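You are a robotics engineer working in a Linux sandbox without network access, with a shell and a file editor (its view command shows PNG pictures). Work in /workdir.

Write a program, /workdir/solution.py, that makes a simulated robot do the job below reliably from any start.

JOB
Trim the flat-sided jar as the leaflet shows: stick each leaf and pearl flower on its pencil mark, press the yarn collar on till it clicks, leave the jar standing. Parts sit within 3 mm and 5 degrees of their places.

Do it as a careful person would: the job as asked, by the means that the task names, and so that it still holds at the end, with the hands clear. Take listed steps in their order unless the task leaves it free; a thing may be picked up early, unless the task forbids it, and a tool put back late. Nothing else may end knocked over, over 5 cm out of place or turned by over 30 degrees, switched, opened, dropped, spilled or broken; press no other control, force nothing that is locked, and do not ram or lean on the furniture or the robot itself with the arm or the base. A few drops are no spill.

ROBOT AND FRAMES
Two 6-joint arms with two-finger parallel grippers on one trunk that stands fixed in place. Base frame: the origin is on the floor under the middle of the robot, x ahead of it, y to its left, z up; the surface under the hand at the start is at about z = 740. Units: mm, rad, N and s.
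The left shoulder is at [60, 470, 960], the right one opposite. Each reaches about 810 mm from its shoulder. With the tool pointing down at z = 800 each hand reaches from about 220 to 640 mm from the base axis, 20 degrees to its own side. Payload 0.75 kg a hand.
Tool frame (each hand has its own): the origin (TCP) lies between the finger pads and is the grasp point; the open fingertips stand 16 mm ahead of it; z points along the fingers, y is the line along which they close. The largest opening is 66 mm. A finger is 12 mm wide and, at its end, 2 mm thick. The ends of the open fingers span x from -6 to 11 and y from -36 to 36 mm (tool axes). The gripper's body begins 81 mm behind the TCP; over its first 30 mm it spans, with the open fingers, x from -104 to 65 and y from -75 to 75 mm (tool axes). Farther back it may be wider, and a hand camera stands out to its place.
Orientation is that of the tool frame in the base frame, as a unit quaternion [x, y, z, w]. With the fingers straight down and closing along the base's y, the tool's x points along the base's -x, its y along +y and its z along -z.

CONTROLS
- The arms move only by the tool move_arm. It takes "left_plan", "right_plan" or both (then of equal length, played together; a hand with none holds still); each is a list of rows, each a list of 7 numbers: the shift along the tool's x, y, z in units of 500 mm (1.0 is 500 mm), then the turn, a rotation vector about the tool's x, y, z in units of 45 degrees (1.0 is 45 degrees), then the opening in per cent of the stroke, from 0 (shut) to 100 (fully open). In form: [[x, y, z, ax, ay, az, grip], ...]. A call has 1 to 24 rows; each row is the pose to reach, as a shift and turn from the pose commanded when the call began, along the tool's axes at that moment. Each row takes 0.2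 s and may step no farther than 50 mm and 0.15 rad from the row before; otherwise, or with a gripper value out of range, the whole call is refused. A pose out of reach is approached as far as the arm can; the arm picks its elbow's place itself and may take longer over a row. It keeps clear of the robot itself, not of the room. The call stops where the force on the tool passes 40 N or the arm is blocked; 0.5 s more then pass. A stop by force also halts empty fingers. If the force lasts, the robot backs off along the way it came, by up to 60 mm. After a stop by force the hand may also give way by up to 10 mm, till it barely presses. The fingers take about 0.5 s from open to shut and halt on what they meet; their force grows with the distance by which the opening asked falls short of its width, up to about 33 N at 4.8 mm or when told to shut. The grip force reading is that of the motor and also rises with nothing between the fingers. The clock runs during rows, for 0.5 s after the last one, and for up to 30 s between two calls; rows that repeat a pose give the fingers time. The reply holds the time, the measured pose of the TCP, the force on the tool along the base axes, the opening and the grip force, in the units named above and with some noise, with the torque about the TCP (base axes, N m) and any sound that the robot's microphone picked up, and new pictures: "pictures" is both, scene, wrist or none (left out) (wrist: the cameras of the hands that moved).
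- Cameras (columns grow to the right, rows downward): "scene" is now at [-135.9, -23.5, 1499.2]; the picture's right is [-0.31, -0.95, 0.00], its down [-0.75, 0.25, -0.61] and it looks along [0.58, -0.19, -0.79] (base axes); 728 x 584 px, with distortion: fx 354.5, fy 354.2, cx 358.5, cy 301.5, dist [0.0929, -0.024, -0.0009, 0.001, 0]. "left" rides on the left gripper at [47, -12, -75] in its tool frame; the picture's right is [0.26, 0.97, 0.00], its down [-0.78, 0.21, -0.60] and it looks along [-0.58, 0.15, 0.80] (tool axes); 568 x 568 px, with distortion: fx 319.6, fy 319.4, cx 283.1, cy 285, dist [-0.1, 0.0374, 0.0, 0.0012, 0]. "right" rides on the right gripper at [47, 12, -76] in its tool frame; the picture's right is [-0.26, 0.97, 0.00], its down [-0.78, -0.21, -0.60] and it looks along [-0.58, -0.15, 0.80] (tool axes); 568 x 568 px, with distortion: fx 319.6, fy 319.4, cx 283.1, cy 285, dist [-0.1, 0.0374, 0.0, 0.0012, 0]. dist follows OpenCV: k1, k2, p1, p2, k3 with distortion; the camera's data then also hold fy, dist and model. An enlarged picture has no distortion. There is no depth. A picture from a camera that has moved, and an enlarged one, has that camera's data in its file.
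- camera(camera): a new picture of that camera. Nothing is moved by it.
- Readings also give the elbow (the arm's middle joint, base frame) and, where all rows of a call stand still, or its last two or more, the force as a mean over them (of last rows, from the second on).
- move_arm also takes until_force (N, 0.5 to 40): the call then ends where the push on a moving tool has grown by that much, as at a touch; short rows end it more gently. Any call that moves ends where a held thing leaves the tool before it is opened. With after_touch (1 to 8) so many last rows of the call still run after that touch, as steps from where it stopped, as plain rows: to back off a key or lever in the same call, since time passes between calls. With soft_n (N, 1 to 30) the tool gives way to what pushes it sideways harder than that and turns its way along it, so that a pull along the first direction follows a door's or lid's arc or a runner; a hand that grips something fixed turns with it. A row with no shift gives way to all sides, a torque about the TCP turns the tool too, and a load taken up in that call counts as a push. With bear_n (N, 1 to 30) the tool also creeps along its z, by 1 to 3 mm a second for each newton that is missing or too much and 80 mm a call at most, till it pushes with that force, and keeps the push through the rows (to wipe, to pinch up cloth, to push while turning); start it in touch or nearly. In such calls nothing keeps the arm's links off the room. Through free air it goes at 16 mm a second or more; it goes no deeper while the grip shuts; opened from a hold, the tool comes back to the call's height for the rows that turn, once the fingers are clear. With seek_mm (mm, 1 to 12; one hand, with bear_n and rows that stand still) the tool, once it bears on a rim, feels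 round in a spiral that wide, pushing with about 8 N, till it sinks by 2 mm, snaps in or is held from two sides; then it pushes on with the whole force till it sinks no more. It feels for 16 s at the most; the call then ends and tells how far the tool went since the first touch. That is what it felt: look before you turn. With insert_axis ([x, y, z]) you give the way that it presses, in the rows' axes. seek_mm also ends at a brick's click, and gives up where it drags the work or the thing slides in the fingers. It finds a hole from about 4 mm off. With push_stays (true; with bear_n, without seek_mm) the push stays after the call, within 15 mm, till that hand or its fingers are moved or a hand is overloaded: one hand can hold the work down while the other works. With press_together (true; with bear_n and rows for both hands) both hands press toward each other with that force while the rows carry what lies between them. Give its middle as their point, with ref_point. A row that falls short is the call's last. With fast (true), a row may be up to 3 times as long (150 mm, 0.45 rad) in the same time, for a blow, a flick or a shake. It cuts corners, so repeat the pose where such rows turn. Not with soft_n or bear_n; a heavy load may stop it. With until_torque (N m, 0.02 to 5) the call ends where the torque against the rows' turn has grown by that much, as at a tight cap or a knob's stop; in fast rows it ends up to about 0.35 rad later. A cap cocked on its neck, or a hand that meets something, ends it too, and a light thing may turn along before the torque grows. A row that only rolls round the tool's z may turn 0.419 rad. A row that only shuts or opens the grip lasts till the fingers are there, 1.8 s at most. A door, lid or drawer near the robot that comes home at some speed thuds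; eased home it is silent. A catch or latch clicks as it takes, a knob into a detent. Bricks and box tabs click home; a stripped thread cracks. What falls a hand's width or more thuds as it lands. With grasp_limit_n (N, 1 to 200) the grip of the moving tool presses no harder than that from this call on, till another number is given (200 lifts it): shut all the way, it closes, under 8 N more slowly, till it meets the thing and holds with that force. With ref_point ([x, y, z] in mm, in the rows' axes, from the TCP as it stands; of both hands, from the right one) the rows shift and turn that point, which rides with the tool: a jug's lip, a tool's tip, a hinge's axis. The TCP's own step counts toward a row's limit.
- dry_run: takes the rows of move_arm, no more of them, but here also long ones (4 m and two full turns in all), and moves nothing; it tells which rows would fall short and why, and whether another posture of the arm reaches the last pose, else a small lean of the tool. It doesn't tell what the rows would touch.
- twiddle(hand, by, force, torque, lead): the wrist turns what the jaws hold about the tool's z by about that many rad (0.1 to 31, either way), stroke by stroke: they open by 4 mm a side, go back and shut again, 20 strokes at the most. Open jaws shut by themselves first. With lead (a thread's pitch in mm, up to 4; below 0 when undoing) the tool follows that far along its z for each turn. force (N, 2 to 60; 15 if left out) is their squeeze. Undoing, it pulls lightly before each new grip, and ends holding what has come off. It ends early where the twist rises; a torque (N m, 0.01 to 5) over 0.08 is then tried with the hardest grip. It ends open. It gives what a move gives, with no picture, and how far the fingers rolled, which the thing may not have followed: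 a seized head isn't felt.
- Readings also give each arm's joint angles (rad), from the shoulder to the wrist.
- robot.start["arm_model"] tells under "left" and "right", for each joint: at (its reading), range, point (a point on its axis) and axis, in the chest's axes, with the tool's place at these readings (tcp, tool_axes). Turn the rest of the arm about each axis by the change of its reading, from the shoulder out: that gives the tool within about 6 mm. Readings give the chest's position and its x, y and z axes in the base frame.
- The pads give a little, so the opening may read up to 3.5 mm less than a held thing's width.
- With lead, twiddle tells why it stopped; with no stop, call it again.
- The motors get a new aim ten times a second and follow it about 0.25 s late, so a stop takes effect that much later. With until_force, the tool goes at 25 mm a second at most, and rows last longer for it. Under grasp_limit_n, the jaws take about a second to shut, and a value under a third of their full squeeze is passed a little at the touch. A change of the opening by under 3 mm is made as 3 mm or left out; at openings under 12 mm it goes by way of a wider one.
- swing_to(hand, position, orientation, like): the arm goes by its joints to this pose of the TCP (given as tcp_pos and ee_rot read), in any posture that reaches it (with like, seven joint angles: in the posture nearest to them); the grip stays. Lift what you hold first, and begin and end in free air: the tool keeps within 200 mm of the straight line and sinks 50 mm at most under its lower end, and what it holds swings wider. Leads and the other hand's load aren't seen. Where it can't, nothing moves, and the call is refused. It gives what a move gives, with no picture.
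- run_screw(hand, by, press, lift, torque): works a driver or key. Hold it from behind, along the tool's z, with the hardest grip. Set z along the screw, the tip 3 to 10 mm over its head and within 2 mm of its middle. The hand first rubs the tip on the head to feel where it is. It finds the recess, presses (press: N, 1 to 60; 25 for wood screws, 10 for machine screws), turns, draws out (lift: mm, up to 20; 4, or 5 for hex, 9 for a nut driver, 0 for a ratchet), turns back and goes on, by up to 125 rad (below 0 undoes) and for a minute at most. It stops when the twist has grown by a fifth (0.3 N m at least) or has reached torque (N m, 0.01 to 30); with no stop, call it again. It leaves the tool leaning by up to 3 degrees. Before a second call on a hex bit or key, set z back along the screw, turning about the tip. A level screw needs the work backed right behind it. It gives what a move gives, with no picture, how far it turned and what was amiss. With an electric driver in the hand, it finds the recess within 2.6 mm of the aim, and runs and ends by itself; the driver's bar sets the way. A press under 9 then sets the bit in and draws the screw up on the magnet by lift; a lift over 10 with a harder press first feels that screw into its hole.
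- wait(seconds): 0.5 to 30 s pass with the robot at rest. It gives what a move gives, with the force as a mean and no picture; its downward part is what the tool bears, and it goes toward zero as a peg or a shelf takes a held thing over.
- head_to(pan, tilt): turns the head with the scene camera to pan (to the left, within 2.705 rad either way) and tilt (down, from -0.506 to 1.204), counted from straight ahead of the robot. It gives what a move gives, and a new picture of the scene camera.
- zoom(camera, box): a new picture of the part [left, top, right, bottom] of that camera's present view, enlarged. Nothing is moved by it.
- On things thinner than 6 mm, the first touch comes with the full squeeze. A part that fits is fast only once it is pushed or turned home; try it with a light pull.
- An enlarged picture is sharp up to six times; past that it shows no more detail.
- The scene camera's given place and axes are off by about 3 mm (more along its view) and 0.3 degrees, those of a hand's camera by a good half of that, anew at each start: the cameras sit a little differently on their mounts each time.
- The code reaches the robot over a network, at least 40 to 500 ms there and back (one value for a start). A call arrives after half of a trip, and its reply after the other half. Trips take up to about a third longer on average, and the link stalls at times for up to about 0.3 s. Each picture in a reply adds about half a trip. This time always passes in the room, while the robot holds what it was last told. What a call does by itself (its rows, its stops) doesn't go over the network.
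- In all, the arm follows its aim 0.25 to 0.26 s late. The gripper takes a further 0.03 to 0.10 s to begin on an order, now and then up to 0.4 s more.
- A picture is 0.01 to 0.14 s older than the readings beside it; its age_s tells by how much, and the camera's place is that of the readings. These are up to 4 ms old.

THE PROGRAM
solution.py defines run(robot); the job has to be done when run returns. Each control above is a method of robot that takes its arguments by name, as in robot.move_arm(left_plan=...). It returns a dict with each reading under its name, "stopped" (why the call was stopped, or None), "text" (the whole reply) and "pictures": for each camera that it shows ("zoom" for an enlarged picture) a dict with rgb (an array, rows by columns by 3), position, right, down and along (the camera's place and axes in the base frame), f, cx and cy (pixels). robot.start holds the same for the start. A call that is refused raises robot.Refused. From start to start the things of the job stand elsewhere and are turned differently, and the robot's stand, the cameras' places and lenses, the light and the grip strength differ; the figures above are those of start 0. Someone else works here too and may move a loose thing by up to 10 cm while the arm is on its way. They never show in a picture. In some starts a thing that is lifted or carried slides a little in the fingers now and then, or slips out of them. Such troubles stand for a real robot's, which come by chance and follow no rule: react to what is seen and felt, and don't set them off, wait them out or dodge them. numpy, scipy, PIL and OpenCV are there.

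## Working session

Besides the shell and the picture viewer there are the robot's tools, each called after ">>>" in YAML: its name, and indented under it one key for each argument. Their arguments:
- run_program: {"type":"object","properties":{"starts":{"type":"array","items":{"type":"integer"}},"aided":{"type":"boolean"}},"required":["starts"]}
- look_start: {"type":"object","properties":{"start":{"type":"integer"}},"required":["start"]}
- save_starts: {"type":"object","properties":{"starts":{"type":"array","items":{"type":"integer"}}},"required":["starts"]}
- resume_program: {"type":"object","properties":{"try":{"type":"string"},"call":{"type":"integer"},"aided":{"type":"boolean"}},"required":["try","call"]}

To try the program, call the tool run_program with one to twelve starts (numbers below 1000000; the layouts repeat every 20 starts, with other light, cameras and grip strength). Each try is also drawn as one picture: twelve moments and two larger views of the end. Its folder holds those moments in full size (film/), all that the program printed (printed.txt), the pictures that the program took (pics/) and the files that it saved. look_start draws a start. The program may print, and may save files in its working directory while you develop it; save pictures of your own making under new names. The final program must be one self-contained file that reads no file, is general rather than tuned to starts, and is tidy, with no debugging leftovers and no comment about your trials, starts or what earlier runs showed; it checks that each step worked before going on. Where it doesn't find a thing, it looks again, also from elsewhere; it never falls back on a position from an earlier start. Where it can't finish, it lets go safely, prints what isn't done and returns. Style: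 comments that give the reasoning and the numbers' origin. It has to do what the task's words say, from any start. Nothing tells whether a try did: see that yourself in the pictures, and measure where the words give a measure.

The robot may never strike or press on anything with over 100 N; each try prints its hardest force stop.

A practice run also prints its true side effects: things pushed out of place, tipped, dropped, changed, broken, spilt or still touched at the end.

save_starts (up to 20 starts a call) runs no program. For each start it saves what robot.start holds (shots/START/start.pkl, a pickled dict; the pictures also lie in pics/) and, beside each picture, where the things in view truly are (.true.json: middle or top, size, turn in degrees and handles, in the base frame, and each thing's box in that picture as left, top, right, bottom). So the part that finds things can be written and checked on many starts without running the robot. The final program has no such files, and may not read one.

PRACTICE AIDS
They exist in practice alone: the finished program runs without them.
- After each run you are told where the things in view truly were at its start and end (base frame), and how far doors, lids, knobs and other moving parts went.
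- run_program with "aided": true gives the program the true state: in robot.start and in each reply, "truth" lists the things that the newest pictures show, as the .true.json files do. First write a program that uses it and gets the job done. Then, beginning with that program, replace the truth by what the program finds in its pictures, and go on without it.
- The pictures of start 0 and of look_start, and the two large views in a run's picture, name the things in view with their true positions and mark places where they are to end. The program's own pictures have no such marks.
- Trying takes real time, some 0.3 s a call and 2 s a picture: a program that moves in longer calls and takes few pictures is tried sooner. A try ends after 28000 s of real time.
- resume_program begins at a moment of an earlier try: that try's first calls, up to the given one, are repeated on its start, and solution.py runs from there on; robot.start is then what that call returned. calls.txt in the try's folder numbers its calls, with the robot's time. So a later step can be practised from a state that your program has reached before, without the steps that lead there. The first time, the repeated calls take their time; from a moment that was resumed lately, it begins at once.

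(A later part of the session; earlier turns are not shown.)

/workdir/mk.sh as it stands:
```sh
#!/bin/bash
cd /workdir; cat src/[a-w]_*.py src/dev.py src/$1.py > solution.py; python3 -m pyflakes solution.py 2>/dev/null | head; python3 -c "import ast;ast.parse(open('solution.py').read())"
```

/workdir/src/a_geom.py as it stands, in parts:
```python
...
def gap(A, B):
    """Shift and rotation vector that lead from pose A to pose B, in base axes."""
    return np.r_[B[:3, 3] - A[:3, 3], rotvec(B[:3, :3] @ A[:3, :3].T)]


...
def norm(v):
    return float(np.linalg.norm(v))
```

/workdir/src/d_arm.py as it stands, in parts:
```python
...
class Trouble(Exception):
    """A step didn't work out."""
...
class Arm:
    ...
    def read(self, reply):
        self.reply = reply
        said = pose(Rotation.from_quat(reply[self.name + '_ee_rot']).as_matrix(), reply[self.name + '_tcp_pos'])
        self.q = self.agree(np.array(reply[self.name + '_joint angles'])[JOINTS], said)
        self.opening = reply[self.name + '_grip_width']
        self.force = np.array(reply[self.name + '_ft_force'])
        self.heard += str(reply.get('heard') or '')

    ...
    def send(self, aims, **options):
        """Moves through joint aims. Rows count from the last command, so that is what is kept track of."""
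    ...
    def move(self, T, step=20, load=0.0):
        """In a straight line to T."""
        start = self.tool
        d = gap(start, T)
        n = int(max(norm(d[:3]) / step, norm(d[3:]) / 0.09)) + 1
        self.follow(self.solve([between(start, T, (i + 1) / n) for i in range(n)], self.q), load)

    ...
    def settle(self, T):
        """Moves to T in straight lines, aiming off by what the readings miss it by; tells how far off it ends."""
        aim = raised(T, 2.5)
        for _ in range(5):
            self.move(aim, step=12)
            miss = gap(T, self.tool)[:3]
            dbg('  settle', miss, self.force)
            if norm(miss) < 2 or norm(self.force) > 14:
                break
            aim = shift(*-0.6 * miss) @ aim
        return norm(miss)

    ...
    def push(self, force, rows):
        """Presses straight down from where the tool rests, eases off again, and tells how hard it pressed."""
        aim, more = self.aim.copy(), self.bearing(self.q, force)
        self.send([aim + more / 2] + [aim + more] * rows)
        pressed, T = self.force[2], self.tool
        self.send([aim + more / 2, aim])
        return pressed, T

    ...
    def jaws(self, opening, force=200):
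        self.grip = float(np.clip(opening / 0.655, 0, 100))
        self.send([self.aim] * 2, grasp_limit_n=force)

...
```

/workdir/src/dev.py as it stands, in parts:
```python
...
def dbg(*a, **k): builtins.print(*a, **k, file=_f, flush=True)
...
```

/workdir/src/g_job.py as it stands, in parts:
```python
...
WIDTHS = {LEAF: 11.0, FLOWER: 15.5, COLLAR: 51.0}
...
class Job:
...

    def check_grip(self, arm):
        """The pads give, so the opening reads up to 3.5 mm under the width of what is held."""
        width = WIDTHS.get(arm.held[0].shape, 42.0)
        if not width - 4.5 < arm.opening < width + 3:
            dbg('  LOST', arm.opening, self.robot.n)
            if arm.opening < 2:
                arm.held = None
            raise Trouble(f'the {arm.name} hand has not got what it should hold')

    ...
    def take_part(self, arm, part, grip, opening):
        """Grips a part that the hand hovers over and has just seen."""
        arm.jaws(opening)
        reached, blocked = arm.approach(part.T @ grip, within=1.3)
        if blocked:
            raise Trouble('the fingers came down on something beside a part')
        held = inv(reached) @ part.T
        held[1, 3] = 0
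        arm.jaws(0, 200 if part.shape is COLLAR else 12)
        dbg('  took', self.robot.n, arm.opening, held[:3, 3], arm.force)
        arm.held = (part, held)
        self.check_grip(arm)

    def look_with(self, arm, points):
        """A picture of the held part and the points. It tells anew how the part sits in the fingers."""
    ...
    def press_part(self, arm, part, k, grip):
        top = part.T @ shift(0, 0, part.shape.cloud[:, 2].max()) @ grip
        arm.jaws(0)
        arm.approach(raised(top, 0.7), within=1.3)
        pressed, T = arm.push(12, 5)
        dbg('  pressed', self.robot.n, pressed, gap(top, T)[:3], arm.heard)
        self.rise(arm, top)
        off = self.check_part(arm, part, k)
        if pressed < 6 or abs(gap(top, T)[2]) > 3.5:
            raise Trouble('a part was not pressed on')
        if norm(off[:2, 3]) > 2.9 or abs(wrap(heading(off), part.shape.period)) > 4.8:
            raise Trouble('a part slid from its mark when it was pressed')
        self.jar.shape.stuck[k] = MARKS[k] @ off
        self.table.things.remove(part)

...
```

```bash
cd /workdir && cat mock.py mock2.py | head -220; cat lg.sh; W=170 ./lg.sh 025_start69 | grep -n -E "TROUBLE|LOST|STICK|SURVEY|END|COLLAR" | head -60
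```

```text
# kinematic mock: perfect sight, to find reach problems.  python3 mock.py [layouts] 
from off import *
import re,traceback,off
LAG*=0; GIVE*=0; DRIFT*=0
def layout(n):
    txt=open('/workdir/starts.txt').read().split('--- ')[1+n]; out=[]
    for l in txt.split('\n')[1:]:
        m=re.match(r'\s+(.*?) \[(.*?)\] \[(.*?)\] (\S+) (\S+)',l)
        if m: out.append((m[1],np.array(eval(m[2])),float(m[4]),float(m[5])))
    return out
class World:
    Refused=RuntimeError
    def __init__(s,n,rng=None):
        r,_=load(n); s.start=r.start; s.n=0; L=layout(n); s.log=[]
        s.k={a:Arm(r,a) for a in('left','right')}; s.cmd={a:s.k[a].fk(s.k[a].q)[0] for a in s.k}; s.open={a:66 for a in s.k}; s.held={}
        s.things=[]; s.boards=[]; s.leaflet=(np.array([2000,0,873.]),-90)
        for name,c,yaw,tilt in L:
            if 'jar' in name and 'leaflet' not in name: s.jar=Thing(Jar(),standing(c[0],c[1],yaw),[1]*4)
            elif 'board' in name: s.boards.append(pose(rot_z(yaw),(c[0],c[1],740)))
            elif 'leaflet' in name: s.leaflet=(c,yaw)
            elif 'collar' in name: s.things.append(Thing(COLLAR,pose(rot_z(yaw)@rot_y(tilt),c),[1]*4))
            elif 'leaf' in name: s.things.append(Thing(LEAF,pose(rot_z(yaw),(c[0],c[1],770)),[1]*4))
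            elif 'flower' in name: s.things.append(Thing(FLOWER,pose(rot_z(yaw),(c[0],c[1],770)),[1]*4))
        s.boards.sort(key=lambda B:-B[1,3])
        for shape,B,P in((LEAF,s.boards[0],[(35.3,-65),(35.3,0),(35.3,65)]),(FLOWER,s.boards[1],[(-45.6,-45.8),(29.4,-45.8),(-45.6,29.2),(29.4,29.2)])):
            for p in P:
                T=B@shift(*p,30)
                if not any(t.shape is shape and norm(t.T[:3,3]-T[:3,3])<25 for t in s.things): s.things.append(Thing(shape,T,[1]*4)); s.log.append('added')
        s.boards.sort(key=lambda B:-B[1,3]); s.pic=Picture(r.start['pictures']['scene']); s.far=0
    def reply(s,**k):
        r=dict(stopped=None,text='',clock=s.n,**k)
        for a,A in s.k.items():
            T=A.fk(A.q)[0]; r.update({a+'_ee_rot':Rotation.from_matrix(T[:3,:3]).as_quat(),a+'_tcp_pos':T[:3,3],a+'_joint angles':np.insert(A.q,2,0),a+'_grip_width':s.open[a],a+'_ft_force':[0,0,15]})
        return r
    def swing_to(s,hand,position,orientation,like):
        s.k[hand].q=np.array(like)[JOINTS]; s.cmd[hand]=s.k[hand].fk(s.k[hand].q)[0]; return s.reply()
    def move_arm(s,left_plan=None,right_plan=None,**o):
        s.n+=1; a='left' if left_plan else 'right'; rows=left_plan or right_plan; A=s.k[a]; C=s.cmd[a]; text=''
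        for row in rows:
            T=C@pose(turn(np.array(row[3:6])*np.pi/4),np.array(row[:3])*500); lim=A.limits; A.limits=lim+[-.03,.03]; q=A.ik(T,A.q); A.limits=lim
            if q is None or (apply(T,BODY)<[186,np.inf,830]).all(1).any(): text='out of reach'; s.log.append(('short',a,T[:3,3].round(),q is None)); break
            A.q=q; s.cmd[a]=T; s.watch(a,T)
        w=rows[-1][6]*.655; T=s.cmd[a]
        if a in s.held:
            t,h=s.held[a]
            if t is s.jar:
                for x in s.things:
                    if getattr(x,'on',0): x.T=T@h@inv(t.T)@x.T
            t.T=T@h
            if w>s.open[a]+1: del s.held[a]; s.release(t)
        elif w<1:
            for t in s.things+[s.jar]:
                if t.shape in PARTS and getattr(t,'on',0): continue
                p=apply(inv(T),apply(t.T,NECK if t is s.jar else t.shape.middle))
                if abs(p[0]-3)<12 and abs(p[1])<s.open[a]/2 and -8<p[2]<16.5 and s.open[a]>5: s.held[a]=(t,inv(T)@t.T); s.open[a]=WIDTHS.get(t.shape,42)-1; break
        if a not in s.held: s.open[a]=w
        r=s.reply(heard='snap'); r['text']=text; return r
    def release(s,t):
        if t is s.jar:
            z=t.T[:3,2]; s.jar.T=standing(*apply(t.T,NECK)[:2],heading(t.T)) if is_upright(t.T) else lying(*t.T[:2,3],heading(t.T))
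        elif t.shape is COLLAR: t.T=pose(np.eye(3),(*t.T[:2,3],t.T[2,3] if t.T[2,3]>830 else 766 if t.T[2,3]>762 else 748))
        else: t.T=pose(rot_z(heading(t.T)),(*t.T[:2,3],LEVELS[abs(LEVELS-t.T[2,3]).argmin()])); t.on=t.T[2,3]>785
    def watch(s,a,T):
        c,yaw=s.leaflet; P=apply(T,[(-104,0,-81),(-104,0,-111),(65,0,-81),(0,75,-81),(0,-75,-81),(0,36,16),(0,-36,16)])
        Q=apply(inv(pose(rot_z(yaw),c)),P); near=(abs(Q[:,0])<200)&(P[:,2]<1010)
        if near.any(): s.far=max(s.far,(150+Q[:,1]-(P[:,2]-873)*.45)[near].max())
def patch(W):
    def true(thing):
        if thing.shape.__class__ is Jar: return W.jar
        return min((t for t in W.things if t.shape is thing.shape),key=lambda t:norm(t.T[:3,3]-thing.T[:3,3]))
    class F: face_shown=True; share=1; good=True; pearls=1
    class P:
        def hide(s,*a): pass
    def see(s,thing,picture=None,others=()):
        T=true(thing).T
        if norm(T[:3,3]-thing.T[:3,3])>40: return None
        if thing.shape in PARTS: T=T@pose(rot_z(thing.shape.period*round(wrap(heading(thing.T)-heading(T))/thing.shape.period)))
        thing.T=T; s.seen=getattr(s,'seen',0)+1; return F
    Arm.see=see; Arm.locate=lambda s,t:0; Arm.look_at=lambda s,*a:P(); Arm.find_mount=lambda s:setattr(s,'mount',s.mount.copy())
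    Arm.doubt=lambda s,t,T:1.0 if getattr(s,'seen',0)>=3 else 2.5
    def rec(p,shape,T,*a): f=F(); f.T=T; return f
    off.__dict__['recognise']=rec; off.__dict__['search']=lambda p,sh,g,r:[(1,[t for t in W.things if t.shape is COLLAR][0].T)]
    off.__dict__['Fit']=lambda p,sh,T,*a:rec(p,sh,T)
    Scene.__init__=lambda s,r,p:setattr(s,'whole',W.pic); Scene.find_boards=lambda s:W.boards; Scene.find_leaflet=lambda s:pose(rot_z(W.leaflet[1]+90),(*W.leaflet[0][:2],740))@shift(-96,0,0)
    Scene.find_jar=lambda s,sh,l:(W.jar.T,True)
    Scene.find_loose=lambda s,tb,j,w:tb.things.extend([Thing(t.shape,t.T,[1]*4) for t in W.things if not (getattr(t,'on',0) and any(norm((j.T@T)[:3,3]-t.T[:3,3])<6 for T in j.shape.stuck.values()))])
def trial(n,change=None):
    W=World(n); patch(W); out=[]
    if change: change(W)
    off.__dict__.setdefault('cb0',choose_bed)
    def cb(*a):
        t=time.time(); J=off.cb0(*a); out.append(('bed %.0f,%.0f,%.0f %.0fs'%(*J[:2,3],heading(J),time.time()-t),)); return J
    off.choose_bed=cb
    off.__dict__['dbg']=lambda *a,**k:out.append(a) if a[0] in('CARRY','TIP','TROUBLE') else 0
    off.__dict__['print']=lambda *a,**k:0
    J=Job(W); J.left.bias*=0; J.right.bias*=0
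    try: J.work()
    except Exception: out.append((traceback.format_exc()[-600:],))
    return W,J,out
def report(n,W,J,out,tag=''):
    builtins.print(n,tag,'OK' if not J.left_to_do() else 'FAIL',W.n,'leaflet %.0f'%(W.far-150),apply(W.jar.T,NECK)[:2].round(),round(heading(W.jar.T)),' '.join(a[0][0]+a[2][0]+str(a[3][:2].round()) if a[0]=='CARRY' else 'T'+a[3][0] if a[0]=='TIP' else str(a[-1]) for a in out)[:400],W.log[:2],flush=True)
if __name__=='__main__':
    for n in [int(a) for a in sys.argv[1:]] or range(20): report(n,*trial(n))
from mock import *
import mock
def mover(kind,rng):
    def change(W):
        W.when=rng.integers(1,150) if kind=='lying' else 0; W.moved=None
        orig=W.move_arm
        def move_arm(**k):
            r=orig(**k)
            if W.moved is None:
                if kind=='lying': t=W.jar; go=W.n>=W.when and not is_upright(t.T) and not any(h[0] is t for h in W.held.values())
                elif kind=='late': t=W.jar; go=W.n>130 and is_upright(t.T) and not any(h[0] is t for h in W.held.values())
                else:
                    if not hasattr(W,'victim'):
                        c=[x for x in W.things if x.shape is {'collar':COLLAR,'leaf':LEAF,'flower':FLOWER}.get(kind)] or [W.jar]; W.victim=c[rng.integers(len(c))]
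                    t=W.victim; go=min(norm(A.fk(A.q)[0][:3,3]-apply(t.T,t.shape.middle)) for A in W.k.values())<190
                if go:
                    front=240 if apply(W.j0,NECK)[0]<480 else 290
                    for _ in range(200):
                        a=rng.uniform(0,2*np.pi); d=rng.uniform(50,100); T=shift(d*np.cos(a),d*np.sin(a),0)@about(t.T,apply(t.T,t.shape.middle),rot_z(rng.uniform(-25,25)))
                        P=apply(T,t.shape.cloud); ob=np.min([(abs(apply(inv(B),P)[:,:2])-[100,120]).max(-1) for B in W.boards],0)
                        L=pose(rot_z(W.leaflet[1]+90),(*W.leaflet[0][:2],740))@shift(-96,0,0); q=apply(inv(L),P)
                        if P[:,0].min()<front or ((q[:,0]>-3)&(abs(q[:,1])<213)).any(): continue
                        if any(x is not t and np.linalg.norm(P[:,:2]-x.T[:2,3],axis=1).min()<x.shape.radius for x in W.things+[W.jar] if not getattr(x,'on',0)): continue
                        if t is W.jar:
                            if ob.min()<2: continue
                        else:
                            if ob.min()<2 and ob.max()>-2: continue
                            T=pose(rot_z(heading(T)),(*T[:2,3],(740 if ob.min()>0 else 758)+(8 if t.shape is COLLAR else 0)))
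                        if t is W.jar:
                            for x in W.things:
                                if getattr(x,'on',0): x.T=T@inv(t.T)@x.T
                        t.T=T; W.moved=(W.n,T[:3,3].round().tolist(),round(heading(T))); break
                    else: W.moved='nowhere'
            return r
        W.move_arm=move_arm; W.j0=W.jar.T
    return change
kinds=sys.argv[1].split(','); N=int(sys.argv[2]); s0=int(sys.argv[3]) if len(sys.argv)>3 else 0
for kind in kinds:
    ok=0
    for i in range(s0,s0+N):
        W,J,out=trial(i%20,mover(kind,np.random.default_rng(i)))
        good=not J.left_to_do(); ok+=good
        if not good or W.far-150>-8 or W.log and W.log[-1]!='added' or N==1: report(i,W,J,out,f'{kind} {W.moved}')
    builtins.print(kind,ok,'/',N,flush=True)
#!/bin/bash
# lg.sh RUNGLOB [FROM TO] : compact log; without range only the main events
f=$(ls -d runs/$1* | tail -1)/dbg.txt
c() { sed -E 's/np\.(float64|False_|True_)//g; s/array//g; s/face 0.00 //; s/pearls 1.00//; s/swell [-0-9.]+//; s/([0-9]\.[0-9])[0-9]+/\1/g; s/  */ /g; s/\[ /[/g; s/ \]/]/g; s/\[(-?[0-9]+\.?[0-9]? ){5}-?[0-9]+\.?[0-9]?\] \[/[/' | cut -c1-${W:-150}; }
if [ -z "$2" ]; then grep -E 'TROUBLE|OFF|SURVEY|CARRY|TIP|COLLAR|END|LOST|NOT F|push|seated|trim' $f | c | sed -E 's/^SURVEY ([0-9]+ \[[^]]*\] [-0-9.]+).*/SURVEY \1/' | tr '\n' '|' ; echo
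else awk -v a=$2 -v b=$3 '{ if (match($0,/(see [0-9]|took|set|hand|pressed|TROUBLE|SURVEY|STICK [0-9]|CARRY|TIP|COLLAR|collar|trim) [0-9]+ /)) { s=substr($0,RSTART,RLENGTH); n=split(s,p," "); cur=p[n] } if (cur>=a && cur<=b) print }' $f | c; fi
1:SURVEY 16 [479.3 -52.6 740.] -89.8|CARRY 22 right [432.0 -81.1 862.] 130.1|TIP 36 True right|TROUBLE 68 the left arm fell short: stopped in row 18 (left hand): the held thing left the tool; the commanded pose is now the measured one|SURVEY 74 [409.2 -66.9 790.] 44.4| OFF 0 [-0.7 0.2 -0.1] -0.4| see 1 NOT FOUND 96 [338.0 -17.8 789.6] [0.9 0.7 0.8]|TROUBLE 96 a part is not where it was put|SURVEY 109 [408.3 -66.6 790.] 44.4| OFF 0 [0.3 -0.9 -0.2] 0.0| OFF 0 [0.3 -0.9 -0.0] 0.0|TROUBLE 142 the left arm fell short: stopped in row 6 (left hand): the held thing left the tool; the commanded pose is now the measured one|SURVEY 152 [407.9 -66.3 790.] 44.3| OFF 1 [-2.2 18.6 -0.2] 21.6| see 0 NOT FOUND 179 [406.1 -60.6 789.9] [0.8 0.7 0.7]|TROUBLE 179 the jar is not where it was|SURVEY 190 [407.7 -65.1 790.] 43.4| OFF 0 [0.6 -0.9 -0.2] -0.9| OFF 0 [0.7 -0.9 -0.0] -0.8| LOST 17.1 222|TROUBLE 222 the left hand has not got what it should hold|SURVEY 233 [406.1 -64.1 790.] 43.7| OFF 1 [0.6 -0.6 -0.1] -0.6| OFF 1 [0.5 -0.6 -0.3] -0.6| OFF 2 [-1.1 -1.1 0.2] -0.8| OFF 2 [-1.2 -1.0 0.1] -0.6| OFF 3 [1.4 0.2 0.3] -0.2| OFF 3 [1.5 0.1 0.5] -0.4|TROUBLE 310 the right arm fell short: stopped in row 10 (right hand): the held thing left the tool; the commanded pose is now the measured one|SURVEY 317 [405.7 -63.9 790.] 43.8| see 2 NOT FOUND 321 [492.7 -164.7 740.] [6.1 6.1 2.1]| see 2 NOT FOUND 326 [492.5 -161.5 739.8] [2.1 1.0 1.9]|TROUBLE 326 a part is not where it was|SURVEY 340 [406.2 -63.9 790.] 43.8| OFF 4 [-1.6 0.8 0.0] -0.2| OFF 4 [-1.6 1.0 -0.0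] -0.1| OFF 5 [-0.5 0.9 0.0] -0.2| OFF 5 [-0.5 0.9 0.1] -0.0|TROUBLE 400 the right arm fell short: stopped in row 4 (right hand): the held thing left the tool; the commanded pose is now the measured one|SURVEY 409 [403.5 -64.7 790.] 43.5| OFF 6 [-0.5 0.5 0.1] -0.6| OFF 6 [-0.6 0.4 0.4] -0.6|TIP 432 False right| trim 447 [(0, (0.9), 1.0), (1, (0.0), 1.0), (2, (0.9), 1.0), (3, (0.9), (0.1)), (4, (0.9), (0.1)), (5, (0.9), (0.1)), (6, (0.9), (0.1))]| trim 449 [(1, (0.2), 1.0)]| trim 451 [(1, (0.0), 1.0)]|TROUBLE 458 a part has come off the jar|SURVEY 471 [432.0 -99.8 740.] 42.9|TIP 473 True right|TROUBLE 519 a part is not to be seen|SURVEY 532 [397.8 -65.0 790.] 42.9| see 1 NOT FOUND 565 [448.2 327.8 766.] [6.0 6.0 6.0]| see 1 NOT FOUND 571 [453.7 340.4 769.8] [2.2 2.9 3.6]|TROUBLE 571 a part is not where it was|SURVEY 585 [396.6 -64.8 790.] 42.9|TROUBLE 618 a part is not to be seen|SURVEY 631 [397.2 -64.9 790.] 42.9|TROUBLE 664 a part is not to be seen|END 665 1432.8 [0.8 0.3 -0.0 -2.3 -0.8 1.0]|
```

```bash
cd /workdir && cat src/x9.py; for r in 029 030 031; do echo == $r; tail -n 14 runs/${r}_*/dbg.txt | cut -c1-200; done; grep -h pressed runs/025_*/dbg.txt | awk '{print $3}' | sort -n | awk '{a[NR]=$1} END {print NR, a[1], a[int(NR*.1)], a[int(NR/2)], a[int(NR*.9)], a[NR]}'
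```

```text
class Cut(Exception): pass
def upto(robot, d, N):
    rec = Rec(robot, '/workdir/runs/' + d, N); job = Job(rec); stick = job.stick
    def cut(k):
        if rec.n >= N: raise Cut
        stick(k)
    job.stick = cut
    try: job.work()
    except Cut: pass
    job.stick = stick
    return job


def push(self, force, rows):
    aim, more = self.aim.copy(), self.bearing(self.q, force)
    self.send([aim + more / 2] + [aim + more] * rows)
    pressed, T = self.force[2], self.tool; show(self, 'pressed')
    self.send([aim - more / 2] * 3); show(self, 'off'); self.send([aim + more / 2] + [aim + more] * rows); show(self, 'harder')
    self.send([aim + more / 2, aim]); show(self, 'eased')
    return pressed, T
Arm.push = push
def run(robot):
    job = upto(robot, '025_start56', 89)
    job.tip_jar()
    try: job.check_trim(); print('all there')
    except Trouble as t: print(t, list(job.jar.shape.stuck))
== 029
TIP 310 False right
  see 0 313 miss [-0.47 -0.64 -1.53 -0.03 -0.07  0.32] sd [0.86 0.81 0.71] chi 4 share 0.88 face 1.00 swell -0.14 pearls 1.00
  settle [ 1.19 -1.55  0.55] [-0.2  0.5  2.2]
  settle [-1.42 -0.6   0.25] [-1.5 -6.5  1.6]
  down [ 2.06 -1.76 -0.   -0.31  0.4  -0.16] [-3.2 -2.7  1.8]
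  see 0 322 miss [ 4.01 -7.39 -1.32 -0.09  0.1  -0.14] sd [4.11 4.06 0.69] chi 7 share 0.98 face 0.58 swell -0.11 pearls 1.00
  trim 322 [(0, np.float64(0.98), 1.0), (1, np.float64(0.98), 1.0), (2, np.float64(0.94), 1.0), (3, np.float64(0.85), np.float64(0.1)), (4, np.float64(0.0), np.float64(0.0)), (5, np.float64(0.0), np.f
  see 0 324 miss [-0.76  1.21 -0.13  0.03 -0.12 -0.54] sd [0.96 0.91 0.75] chi 4 share 1.00 face 0.62 swell -0.11 pearls 1.00
  trim 324 [(4, np.float64(0.0), np.float64(0.02)), (5, np.float64(0.06), np.float64(0.02))]
  see 0 326 miss [ 0.27  1.02  1.04 -0.11  0.13  0.42] sd [0.84 0.75 0.69] chi 6 share 0.91 face 0.61 swell -0.22 pearls 1.00
  trim 326 [(4, np.float64(0.0), np.float64(0.02)), (5, np.float64(0.06), np.float64(0.01))]
  see 0 329 miss [ 3.81  0.77  1.75  0.07 -0.17  0.83] sd [4.11 4.1  0.91] chi 3 share 0.99 face 0.00 swell -0.15 pearls 1.00
  see 0 331 miss [-0.33  1.06 -0.46 -0.08 -0.04 -0.4 ] sd [1.18 1.01 0.93] chi 1 share 0.91 face 0.00 swell -0.12 pearls 1.00
  see 0 333 miss [-0.26  1.67  1.08 -0.15  0.02 -0.39] sd [1.01 0.89 0.91] chi 3 share 0.90 face 0.00 swell -0.23 pearls 1.00
== 030
TIP 93 False right
  see 0 96 miss [ 1.14 -5.96  0.23 -0.05 -0.03 -1.28] sd [4.23 3.66 0.87] chi 3 share 0.98 face 1.00 swell -0.04 pearls 1.00
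  see 0 99 miss [ 0.52 -2.13  0.13  0.01  0.04 -0.02] sd [0.9  0.89 0.82] chi 8 share 1.00 face 1.00 swell -0.16 pearls 1.00
  settle [ 0.92 -0.81  0.92] [0.6 0.3 0.8]
  down [ 2.29 -2.25 -0.81 -0.18 -0.23 -0.33] [-2.1 -1.5  1.8]
  see 0 107 miss [ 3.63 -6.2  -1.27 -0.22  0.05 -0.55] sd [4.39 4.26 0.73] chi 6 share 0.98 face 0.96 swell -0.13 pearls 1.00
  trim 107 [(0, np.float64(0.44), 1.0)]
  see 0 109 miss [-1.06  1.15 -0.17  0.05 -0.02 -0.34] sd [0.93 0.83 0.77] chi 8 share 0.98 face 0.92 swell 0.03 pearls 1.00
  trim 109 [(0, np.float64(0.48), 1.0)]
  see 0 111 miss [0.73 0.98 0.45 0.06 0.11 0.17] sd [0.83 0.73 0.7 ] chi 8 share 0.93 face 0.94 swell -0.08 pearls 1.00
  trim 111 [(0, np.float64(0.5), 1.0)]
  see 0 114 miss [ 5.    3.31  0.41 -0.25 -0.05  0.12] sd [4.34 4.18 1.03] chi 2 share 0.89 face 0.00 swell -0.23 pearls 1.00
  see 0 116 miss [ 1.68  1.4  -0.81 -0.07 -0.08  0.48] sd [1.07 1.16 0.97] chi 4 share 0.88 face 0.00 swell -0.13 pearls 1.00
  see 0 118 miss [-1.3   0.08  1.59  0.07 -0.18  0.13] sd [1.03 1.05 0.94] chi 2 share 0.99 face 0.00 swell -0.18 pearls 1.00
== 031
off 171.5 [306.64 -13.96 809.5 ] [ -0.07   0.25 -36.9 ] F [-1.6  3.3 -0.2] M [0.06, -0.05, -0.04] g 0.0 18.7 c-q [  2.3 -19.2 -10.3  -1.1  -2.5   3.5]  []
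harder 173.3 [306.18 -13.85 808.41] [ -0.04   0.16 -36.9 ] F [-0.3  2.4 16.5] M [-0.05, 0.06, 0.01] g 0.0 18.5 c-q [ 1.2 17.8  7.8  0.5  2.3  1.8]  []
eased 174.3 [305.93 -13.28 808.79] [  0.14   0.42 -36.8 ] F [-3.4  4.8  2.1] M [-0.12, -0.1, -0.02] g 0.0 18.7 c-q [ 1.6 -7.9 -3.6 -0.6 -5.3  0.9]  []
  pressed 92 17.5 [ 0.74  0.49 -1.4 ] 
  see 1 94 miss [-0.77  0.58 -0.77  0.    0.   -0.07] sd [0.9  0.76 0.79] chi 2 share 1.00 face 0.00 swell -0.11 pearls 1.00
  see 0 94 miss [-0.87  0.56 -0.16 -0.    0.02 -0.11] sd [3.32 3.2  0.81] chi 0 share 1.00 face 1.00 swell 0.01 pearls 1.00
 OFF 0 [ 0.35 -0.25 -0.74] -0.04059753005687301
TIP 94 False right
  see 0 97 miss [ 1.5  -6.58  0.7  -0.06 -0.02 -1.27] sd [4.23 3.66 0.87] chi 5 share 0.98 face 1.00 swell -0.04 pearls 1.00
  see 0 100 miss [-0.06 -1.28 -0.09  0.    0.04 -0.03] sd [0.9  0.89 0.82] chi 3 share 0.97 face 1.00 swell -0.14 pearls 1.00
  settle [ 0.19 -0.45  0.36] [0.  0.9 1.6]
  down [ 1.84 -1.42 -0.31 -0.28  0.21 -0.17] [-2.8 -1.8  2.8]
  see 0 108 miss [ 0.08 -0.56 -1.04 -0.12  0.06 -0.17] sd [4.39 4.26 0.73] chi 2 share 0.98 face 1.00 swell -0.08 pearls 1.00
  trim 108 [(0, np.float64(0.98), 1.0)]
93 14.2 15.7 17.4 18.9 21.9
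```

```bash
cd /workdir && cp -r src old/src_031 && python3 - <<'E'
import re
p='src/d_arm.py'; s=open(p).read()
s=s.replace('''    def push(self, force, rows):
        """Presses straight down from where the tool rests, eases off again, and tells how hard it pressed."""
''','''    def push(self, force, rows, let_up=0):
        """Presses straight down from where the tool rests, eases off again, and tells how hard it pressed."""
''')
s=s.replace('''        self.send([aim + more / 2, aim])
        return pressed, T''','''        self.send([aim + more / 2, aim] + [aim - more / 2] * let_up + [aim])
        return pressed, T''')
s=s.replace("for _ in range(5):\n            self.move(aim, step=12)","for attempt in range(5):\n            self.move(aim, step=12)").replace("if norm(miss) < 2 or norm(self.force) > 14:","if norm(miss) < 2 + 0.5 * attempt or norm(self.force) > 14:")
open(p,'w').write(s)
p='src/g_job.py'; s=open(p).read()
s=s.replace('''        pressed, T = arm.push(12, 5)
        dbg('  pressed', self.robot.n, pressed, gap(top, T)[:3], arm.heard)
''','''        pressed, T = arm.push(12, 5, let_up=3)
        again = arm.push(5, 5)
        dbg('  pressed', self.robot.n, pressed, gap(top, T)[:3], again[0], gap(top, again[1])[:3])
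''')
s=s.replace('''        arm.held = (part, held)
        self.check_grip(arm)

    def look_with''','''        if not self.holds(arm, part):
            arm.jaws(opening)
            raise Trouble('the fingers did not close on the part alone')
        arm.held = (part, held)

    def look_with''')
s=s.replace('''    def check_grip(self, arm):
        """The pads give, so the opening reads up to 3.5 mm under the width of what is held."""
        width = WIDTHS.get(arm.held[0].shape, 42.0)
        if not width - 4.5 < arm.opening < width + 3:
''','''    def holds(self, arm, thing):
        """The pads give, so the opening reads up to 3.5 mm under the width of what is held."""
        return -4.5 < arm.opening - WIDTHS.get(thing.shape, 42.0) < 3

    def check_grip(self, arm):
        if not self.holds(arm, arm.held[0]):
''')
open(p,'w').write(s)
E
./mk.sh x6; python3 mock.py 0 1 12
```

```text
0  OK 177 leaflet -143 [332.  -8.] 30 bed 362,-92,30 0s Cr[ 374. -114.] Tr Tr Cr[332.  -8.] []
1  OK 189 leaflet -150 [332.  -2.] 30 bed 356,-86,30 0s Cr[ 368. -108.] Tr Tr Cr[332.  -2.] []
12  OK 193 leaflet -150 [332.  -2.] 50 bed 428,-50,50 2s Cr[447. -66.] Tr Tr Cr[332.  -2.] []
```

>>> run_program:
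  starts: [100,101,102,103,104,105,106,107,108,109,110,111]

```text
start 100: the program ran to its end; ended at 534 s after 307 calls; force stops 0; side effects: none; picture: runs/032_start100/film.png
truly, at the start (base frame, mm): flat-sided jar middle [455.0, -100.0, 804.0], turned -90.0 degrees; glitter leaf middle [326.0, 132.0, 772.0], turned -92.0 degrees; glitter leaf middle [391.0, 130.0, 772.0], turned -92.0 degrees; glitter leaf middle [456.0, 128.0, 772.0], turned -92.0 degrees; large pearl flower middle [409.0, -325.0, 773.0], turned -80.0 degrees; large pearl flower middle [423.0, -399.0, 773.0], turned -63.0 degrees; large pearl flower middle [483.0, -312.0, 773.0], turned -46.0 degrees; yarn collar middle [468.0, 189.0, 766.0], turned -77.0 degrees; leaf board middle [392.0, 165.0, 755.0], turned -92.0 degrees; flower board middle [462.0, -362.0, 755.0], turned -80.0 degrees; jar leaflet middle [710.0, 5.0, 873.0], turned -78.0 degrees
truly, at the end (base frame, mm): flat-sided jar middle [324.0, -7.0, 804.0], turned 24.0 degrees; glitter leaf middle [318.0, -39.0, 820.0], turned 24.0 degrees; glitter leaf middle [336.0, -31.0, 823.0], turned 1.0 degrees; glitter leaf middle [354.0, -23.0, 819.0], turned -156.0 degrees; yarn collar middle [324.0, -7.0, 860.0], turned -100.0 degrees; flower board middle [460.0, -361.0, 755.0], turned -80.0 degrees; leaf board middle [392.0, 166.0, 755.0], turned -92.0 degrees
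Looking again: the right arm fell short: stopped in row 11 (right hand): the held thing left the tool; the commanded pose is now the measured one
Looking again: the hand does not get to the jar's neck
The jar is trimmed.

start 101: the program ran to its end; ended at 503 s after 290 calls; force stops 0; side effects: none; picture: runs/032_start101/film.png
truly, at the start (base frame, mm): flat-sided jar middle [455.0, -100.0, 804.0], turned -90.0 degrees; glitter leaf middle [331.0, 141.0, 772.0], turned -86.0 degrees; glitter leaf middle [395.0, 145.0, 772.0], turned -86.0 degrees; glitter leaf middle [460.0, 150.0, 772.0], turned -86.0 degrees; large pearl flower middle [344.0, -278.0, 773.0], turned -87.0 degrees; large pearl flower middle [348.0, -353.0, 773.0], turned -70.0 degrees; large pearl flower middle [419.0, -273.0, 773.0], turned -53.0 degrees; large pearl flower middle [423.0, -348.0, 773.0], turned -36.0 degrees; yarn collar middle [271.0, 103.0, 762.0], turned -8.0 degrees; leaf board middle [393.0, 180.0, 755.0], turned -86.0 degrees; flower board middle [391.0, -320.0, 755.0], turned -87.0 degrees; jar leaflet middle [702.0, -120.0, 873.0], turned -86.0 degrees
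truly, at the end (base frame, mm): flat-sided jar middle [330.0, -4.0, 804.0], turned 23.0 degrees; glitter leaf middle [323.0, -36.0, 819.0], turned 23.0 degrees; glitter leaf middle [341.0, -29.0, 823.0], turned 19.0 degrees; glitter leaf middle [358.0, -21.0, 821.0], turned -157.0 degrees; yarn collar middle [330.0, -4.0, 860.0], turned 4.0 degrees; flower board middle [391.0, -320.0, 755.0], turned -86.0 degrees; leaf board middle [390.0, 181.0, 755.0], turned -86.0 degrees
The jar is trimmed.

start 102: the program ran to its end; ended at 744 s after 350 calls; force stops 0; side effects: none; picture: runs/032_start102/film.png
truly, at the start (base frame, mm): flat-sided jar middle [505.0, -50.0, 804.0], turned -90.0 degrees; glitter leaf middle [401.0, 195.0, 772.0], turned -79.0 degrees; glitter leaf middle [465.0, 208.0, 772.0], turned -79.0 degrees; glitter leaf middle [529.0, 220.0, 772.0], turned -79.0 degrees; large pearl flower middle [426.0, -208.0, 773.0], turned -101.0 degrees; large pearl flower middle [413.0, -282.0, 773.0], turned -84.0 degrees; large pearl flower middle [500.0, -222.0, 773.0], turned -67.0 degrees; large pearl flower middle [486.0, -296.0, 773.0], turned -50.0 degrees; yarn collar middle [343.0, 281.0, 766.0], turned -163.0 degrees; leaf board middle [458.0, 242.0, 755.0], turned -79.0 degrees; flower board middle [462.0, -261.0, 755.0], turned -101.0 degrees
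truly, at the end (base frame, mm): flat-sided jar middle [370.0, -21.0, 765.0], turned 37.0 degrees; glitter leaf middle [383.0, -110.0, 745.0], turned -47.0 degrees; glitter leaf middle [359.0, -7.0, 792.0], turned -53.0 degrees; glitter leaf middle [377.0, 3.0, 792.0], turned -75.0 degrees; yarn collar middle [340.0, 281.0, 766.0], turned -164.0 degrees; flower board middle [461.0, -261.0, 755.0], turned -100.0 degrees; leaf board middle [455.0, 242.0, 755.0], turned -79.0 degrees
Looking again: a part has come off the jar
Looking again: a part is not where it was
Looking again: a part is not where it was
Looking again: a part is not where it was
Looking again: a part is not where it was
Not done: leaf 1, the collar

start 103: the program ran to its end; ended at 577 s after 313 calls; force stops 0; side effects: none; picture: runs/032_start103/film.png
truly, at the start (base frame, mm): flat-sided jar middle [505.0, -50.0, 804.0], turned -90.0 degrees; glitter leaf middle [387.0, 212.0, 772.0], turned -89.0 degrees; glitter leaf middle [452.0, 214.0, 772.0], turned -89.0 degrees; glitter leaf middle [517.0, 215.0, 772.0], turned -89.0 degrees; large pearl flower middle [430.0, -302.0, 773.0], turned -74.0 degrees; large pearl flower middle [450.0, -374.0, 773.0], turned -57.0 degrees; large pearl flower middle [502.0, -282.0, 773.0], turned -40.0 degrees; large pearl flower middle [522.0, -354.0, 773.0], turned -23.0 degrees; yarn collar middle [515.0, 284.0, 766.0], turned 114.0 degrees; flower board middle [485.0, -333.0, 755.0], turned -74.0 degrees; leaf board middle [451.0, 249.0, 755.0], turned -89.0 degrees
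truly, at the end (base frame, mm): flat-sided jar middle [359.0, -6.0, 804.0], turned 39.0 degrees; glitter leaf middle [363.0, -38.0, 819.0], turned 39.0 degrees; glitter leaf middle [376.0, -27.0, 823.0], turned 38.0 degrees; glitter leaf middle [391.0, -15.0, 820.0], turned -141.0 degrees; yarn collar middle [359.0, -6.0, 860.0], turned -11.0 degrees; flower board middle [484.0, -334.0, 755.0], turned -74.0 degrees; leaf board middle [451.0, 249.0, 755.0], turned -89.0 degrees
Looking again: the hand does not get to the jar's neck
The jar is trimmed.

start 104: the program ran to its end; ended at 523 s after 288 calls; force stops 0; side effects: trim jar is still touched; picture: runs/032_start104/film.png
truly, at the start (base frame, mm): flat-sided jar middle [505.0, -50.0, 804.0], turned -90.0 degrees; glitter leaf middle [396.0, 196.0, 772.0], turned -98.0 degrees; glitter leaf middle [461.0, 188.0, 772.0], turned -98.0 degrees; glitter leaf middle [525.0, 179.0, 772.0], turned -98.0 degrees; large pearl flower middle [461.0, -256.0, 773.0], turned -88.0 degrees; large pearl flower middle [536.0, -254.0, 773.0], turned -54.0 degrees; large pearl flower middle [539.0, -328.0, 773.0], turned -37.0 degrees; yarn collar middle [555.0, 254.0, 766.0], turned 118.0 degrees; leaf board middle [466.0, 222.0, 755.0], turned -98.0 degrees; flower board middle [508.0, -299.0, 755.0], turned -88.0 degrees
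truly, at the end (base frame, mm): flat-sided jar middle [289.0, -454.0, 919.0], turned -11.0 degrees; glitter leaf middle [266.0, -477.0, 935.0], turned -14.0 degrees; glitter leaf middle [421.0, -64.0, 742.0], turned 148.0 degrees; glitter leaf middle [304.0, -485.0, 932.0], turned 171.0 degrees; large pearl flower middle [265.0, -479.0, 897.0], turned -13.0 degrees; large pearl flower middle [299.0, -485.0, 897.0], turned -11.0 degrees; yarn collar middle [553.0, 254.0, 766.0], turned 117.0 degrees; flower board middle [506.0, -300.0, 755.0], turned -88.0 degrees; leaf board middle [464.0, 223.0, 755.0], turned -98.0 degrees
Looking again: the right arm fell short: stopped in row 5 (right hand): the held thing left the tool; the commanded pose is now the measured one
Looking again: the right arm fell short: stopped in row 6 (right hand): the held thing left the tool; the commanded pose is now the measured one
Looking again: the jar is not to be seen
Looking again: the jar is not to be seen
Looking again: the jar is not to be seen
Not done: the collar

start 105: the program ran to its end; ended at 578 s after 300 calls; force stops 0; side effects: none; picture: runs/032_start105/film.png
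truly, at the start (base frame, mm): flat-sided jar middle [505.0, -150.0, 804.0], turned -90.0 degrees; glitter leaf middle [391.0, 131.0, 772.0], turned -106.0 degrees; glitter leaf middle [453.0, 113.0, 772.0], turned -106.0 degrees; glitter leaf middle [516.0, 95.0, 772.0], turned -106.0 degrees; large pearl flower middle [440.0, -368.0, 773.0], turned -91.0 degrees; large pearl flower middle [438.0, -443.0, 773.0], turned -74.0 degrees; large pearl flower middle [515.0, -370.0, 773.0], turned -57.0 degrees; large pearl flower middle [513.0, -445.0, 773.0], turned -40.0 degrees; yarn collar middle [534.0, 222.0, 766.0], turned -15.0 degrees; leaf board middle [463.0, 147.0, 755.0], turned -106.0 degrees; flower board middle [484.0, -414.0, 755.0], turned -91.0 degrees
truly, at the end (base frame, mm): flat-sided jar middle [361.0, 0.0, 804.0], turned 42.0 degrees; glitter leaf middle [365.0, -32.0, 819.0], turned 42.0 degrees; glitter leaf middle [379.0, -20.0, 822.0], turned 41.0 degrees; glitter leaf middle [394.0, -7.0, 819.0], turned 42.0 degrees; yarn collar middle [361.0, 0.0, 860.0], turned 24.0 degrees; flower board middle [482.0, -414.0, 755.0], turned -92.0 degrees; leaf board middle [459.0, 148.0, 755.0], turned -106.0 degrees
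The jar is trimmed.

start 106: the program ran to its end; ended at 838 s after 479 calls; force stops 0; side effects: none; picture: runs/032_start106/film.png
truly, at the start (base frame, mm): flat-sided jar middle [455.0, 50.0, 804.0], turned -90.0 degrees; glitter leaf middle [341.0, 308.0, 772.0], turned -77.0 degrees; glitter leaf middle [405.0, 322.0, 772.0], turned -77.0 degrees; glitter leaf middle [468.0, 336.0, 772.0], turned -77.0 degrees; large pearl flower middle [389.0, -188.0, 773.0], turned -88.0 degrees; large pearl flower middle [464.0, -185.0, 773.0], turned -54.0 degrees; large pearl flower middle [466.0, -260.0, 773.0], turned -37.0 degrees; yarn collar middle [444.0, 439.0, 766.0], turned -30.0 degrees; flower board middle [436.0, -231.0, 755.0], turned -88.0 degrees; leaf board middle [397.0, 356.0, 755.0], turned -77.0 degrees
truly, at the end (base frame, mm): flat-sided jar middle [365.0, -7.0, 765.0], turned 46.0 degrees; glitter leaf middle [381.0, -127.0, 745.0], turned -167.0 degrees; glitter leaf middle [352.0, 6.0, 792.0], turned -45.0 degrees; glitter leaf middle [368.0, 18.0, 792.0], turned -65.0 degrees; yarn collar middle [445.0, 439.0, 766.0], turned -30.0 degrees; leaf board middle [398.0, 356.0, 755.0], turned -77.0 degrees; flower board middle [435.0, -232.0, 755.0], turned -88.0 degrees
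Looking again: the left arm fell short: stopped in row 12 (left hand): the held thing left the tool; the commanded pose is now the measured one
Looking again: the way leads out of the right arm's reach
Looking again: a part has come off the jar
Looking again: the left arm cannot reach a part or its place
Looking again: a part is not to be seen
Looking again: a part is not to be seen
Looking again: a part is not to be seen
Not done: leaf 1, the collar

start 107: the program ran to its end; ended at 612 s after 303 calls; force stops 0; side effects: none; picture: runs/032_start107/film.png
truly, at the start (base frame, mm): flat-sided jar middle [455.0, -100.0, 804.0], turned -90.0 degrees; glitter leaf middle [349.0, 137.0, 772.0], turned -86.0 degrees; glitter leaf middle [414.0, 141.0, 772.0], turned -86.0 degrees; glitter leaf middle [478.0, 145.0, 772.0], turned -86.0 degrees; large pearl flower middle [337.0, -269.0, 773.0], turned -92.0 degrees; large pearl flower middle [334.0, -344.0, 773.0], turned -75.0 degrees; large pearl flower middle [412.0, -272.0, 773.0], turned -58.0 degrees; large pearl flower middle [409.0, -347.0, 773.0], turned -41.0 degrees; yarn collar middle [514.0, 232.0, 766.0], turned -16.0 degrees; leaf board middle [411.0, 176.0, 755.0], turned -86.0 degrees; flower board middle [380.0, -316.0, 755.0], turned -92.0 degrees; jar leaflet middle [703.0, -12.0, 873.0], turned -86.0 degrees
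truly, at the end (base frame, mm): flat-sided jar middle [333.0, -9.0, 804.0], turned 29.0 degrees; glitter leaf middle [329.0, -42.0, 821.0], turned 29.0 degrees; glitter leaf middle [346.0, -32.0, 823.0], turned -132.0 degrees; glitter leaf middle [362.0, -24.0, 819.0], turned -151.0 degrees; yarn collar middle [333.0, -9.0, 860.0], turned -97.0 degrees; flower board middle [380.0, -315.0, 755.0], turned -92.0 degrees; leaf board middle [408.0, 176.0, 755.0], turned -87.0 degrees
Looking again: the jar is not where it was
The jar is trimmed.

start 108: the program ran to its end; ended at 634 s after 346 calls; force stops 0; side effects: none; picture: runs/032_start108/film.png
truly, at the start (base frame, mm): flat-sided jar middle [455.0, -100.0, 804.0], turned -90.0 degrees; glitter leaf middle [335.0, 149.0, 772.0], turned -95.0 degrees; glitter leaf middle [400.0, 144.0, 772.0], turned -95.0 degrees; glitter leaf middle [465.0, 139.0, 772.0], turned -95.0 degrees; large pearl flower middle [414.0, -282.0, 773.0], turned -103.0 degrees; large pearl flower middle [397.0, -355.0, 773.0], turned -86.0 degrees; large pearl flower middle [487.0, -300.0, 773.0], turned -69.0 degrees; large pearl flower middle [470.0, -373.0, 773.0], turned -52.0 degrees; yarn collar middle [498.0, 257.0, 766.0], turned 70.0 degrees; leaf board middle [403.0, 179.0, 755.0], turned -95.0 degrees; flower board middle [447.0, -337.0, 755.0], turned -103.0 degrees; jar leaflet middle [724.0, -29.0, 873.0], turned -94.0 degrees
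truly, at the end (base frame, mm): flat-sided jar middle [324.0, -24.0, 765.0], turned 34.0 degrees; glitter leaf middle [299.0, -22.0, 792.0], turned -37.0 degrees; glitter leaf middle [313.0, -8.0, 792.0], turned -57.0 degrees; glitter leaf middle [331.0, 0.0, 792.0], turned -77.0 degrees; large pearl flower middle [321.0, -53.0, 793.0], turned -20.0 degrees; large pearl flower middle [337.0, -72.0, 793.0], turned 52.0 degrees; large pearl flower middle [348.0, -32.0, 793.0], turned 53.0 degrees; large pearl flower middle [443.0, -1.0, 743.0], turned -158.0 degrees; yarn collar middle [498.0, 257.0, 766.0], turned 70.0 degrees; flower board middle [446.0, -338.0, 755.0], turned -103.0 degrees; leaf board middle [403.0, 179.0, 755.0], turned -95.0 degrees
Looking again: the left arm fell short: stopped in row 7 (left hand): the held thing left the tool; the commanded pose is now the measured one
Looking again: the right arm fell short: stopped in row 21 (right hand): the held thing left the tool; the commanded pose is now the measured one
Looking again: the right arm fell short: stopped in row 5 (right hand): the held thing left the tool; the commanded pose is now the measured one
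Looking again: a part is not where it was
Looking again: a part is not where it was
Looking again: a part is not where it was
Looking again: a part is not to be seen
Not done: flower 7, the collar

start 109: the program ran to its end; ended at 489 s after 288 calls; force stops 0; side effects: none; picture: runs/032_start109/film.png
truly, at the start (base frame, mm): flat-sided jar middle [505.0, -50.0, 804.0], turned -90.0 degrees; glitter leaf middle [405.0, 202.0, 772.0], turned -91.0 degrees; glitter leaf middle [470.0, 201.0, 772.0], turned -91.0 degrees; glitter leaf middle [535.0, 200.0, 772.0], turned -91.0 degrees; large pearl flower middle [476.0, -230.0, 773.0], turned -92.0 degrees; large pearl flower middle [551.0, -232.0, 773.0], turned -58.0 degrees; large pearl flower middle [549.0, -307.0, 773.0], turned -41.0 degrees; yarn collar middle [480.0, 315.0, 766.0], turned 156.0 degrees; flower board middle [520.0, -277.0, 755.0], turned -92.0 degrees; leaf board middle [470.0, 236.0, 755.0], turned -91.0 degrees
truly, at the end (base frame, mm): flat-sided jar middle [365.0, -4.0, 804.0], turned 34.0 degrees; glitter leaf middle [365.0, -36.0, 819.0], turned 34.0 degrees; glitter leaf middle [381.0, -25.0, 822.0], turned 38.0 degrees; glitter leaf middle [397.0, -15.0, 820.0], turned -146.0 degrees; large pearl flower middle [367.0, -37.0, 782.0], turned 34.0 degrees; yarn collar middle [365.0, -4.0, 860.0], turned -136.0 degrees; leaf board middle [472.0, 235.0, 755.0], turned -91.0 degrees; flower board middle [519.0, -277.0, 755.0], turned -92.0 degrees
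The jar is trimmed.

start 110: the program ran to its end; ended at 468 s after 280 calls; force stops 0; side effects: none; picture: runs/032_start110/film.png
truly, at the start (base frame, mm): flat-sided jar middle [505.0, -50.0, 804.0], turned -90.0 degrees; glitter leaf middle [393.0, 238.0, 772.0], turned -106.0 degrees; glitter leaf middle [455.0, 220.0, 772.0], turned -106.0 degrees; glitter leaf middle [518.0, 202.0, 772.0], turned -106.0 degrees; large pearl flower middle [410.0, -238.0, 773.0], turned -91.0 degrees; large pearl flower middle [408.0, -313.0, 773.0], turned -74.0 degrees; large pearl flower middle [485.0, -239.0, 773.0], turned -57.0 degrees; large pearl flower middle [483.0, -314.0, 773.0], turned -40.0 degrees; yarn collar middle [355.0, 277.0, 766.0], turned -14.0 degrees; leaf board middle [465.0, 254.0, 755.0], turned -106.0 degrees; flower board middle [454.0, -283.0, 755.0], turned -91.0 degrees
truly, at the end (base frame, mm): flat-sided jar middle [361.0, 1.0, 804.0], turned 35.0 degrees; glitter leaf middle [361.0, -32.0, 819.0], turned 35.0 degrees; glitter leaf middle [378.0, -20.0, 822.0], turned 23.0 degrees; glitter leaf middle [393.0, -9.0, 821.0], turned -145.0 degrees; yarn collar middle [361.0, 1.0, 860.0], turned -113.0 degrees; flower board middle [454.0, -284.0, 755.0], turned -91.0 degrees; leaf board middle [464.0, 255.0, 755.0], turned -106.0 degrees
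The jar is trimmed.

start 111: the program ran to its end; ended at 492 s after 286 calls; force stops 0; side effects: none; picture: runs/032_start111/film.png
truly, at the start (base frame, mm): flat-sided jar middle [455.0, 0.0, 804.0], turned -90.0 degrees; glitter leaf middle [353.0, 254.0, 772.0], turned -96.0 degrees; glitter leaf middle [418.0, 247.0, 772.0], turned -96.0 degrees; glitter leaf middle [483.0, 241.0, 772.0], turned -96.0 degrees; large pearl flower middle [378.0, -256.0, 773.0], turned -77.0 degrees; large pearl flower middle [451.0, -240.0, 773.0], turned -43.0 degrees; yarn collar middle [548.0, 284.0, 763.0], turned -104.0 degrees; leaf board middle [421.0, 282.0, 755.0], turned -96.0 degrees; flower board middle [432.0, -291.0, 755.0], turned -77.0 degrees
truly, at the end (base frame, mm): flat-sided jar middle [325.0, -7.0, 804.0], turned 31.0 degrees; glitter leaf middle [321.0, -40.0, 820.0], turned 31.0 degrees; glitter leaf middle [339.0, -30.0, 823.0], turned -137.0 degrees; glitter leaf middle [356.0, -20.0, 820.0], turned -149.0 degrees; yarn collar middle [325.0, -7.0, 860.0], turned -136.0 degrees; leaf board middle [418.0, 283.0, 755.0], turned -96.0 degrees; flower board middle [431.0, -291.0, 755.0], turned -77.0 degrees
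The jar is trimmed.
```

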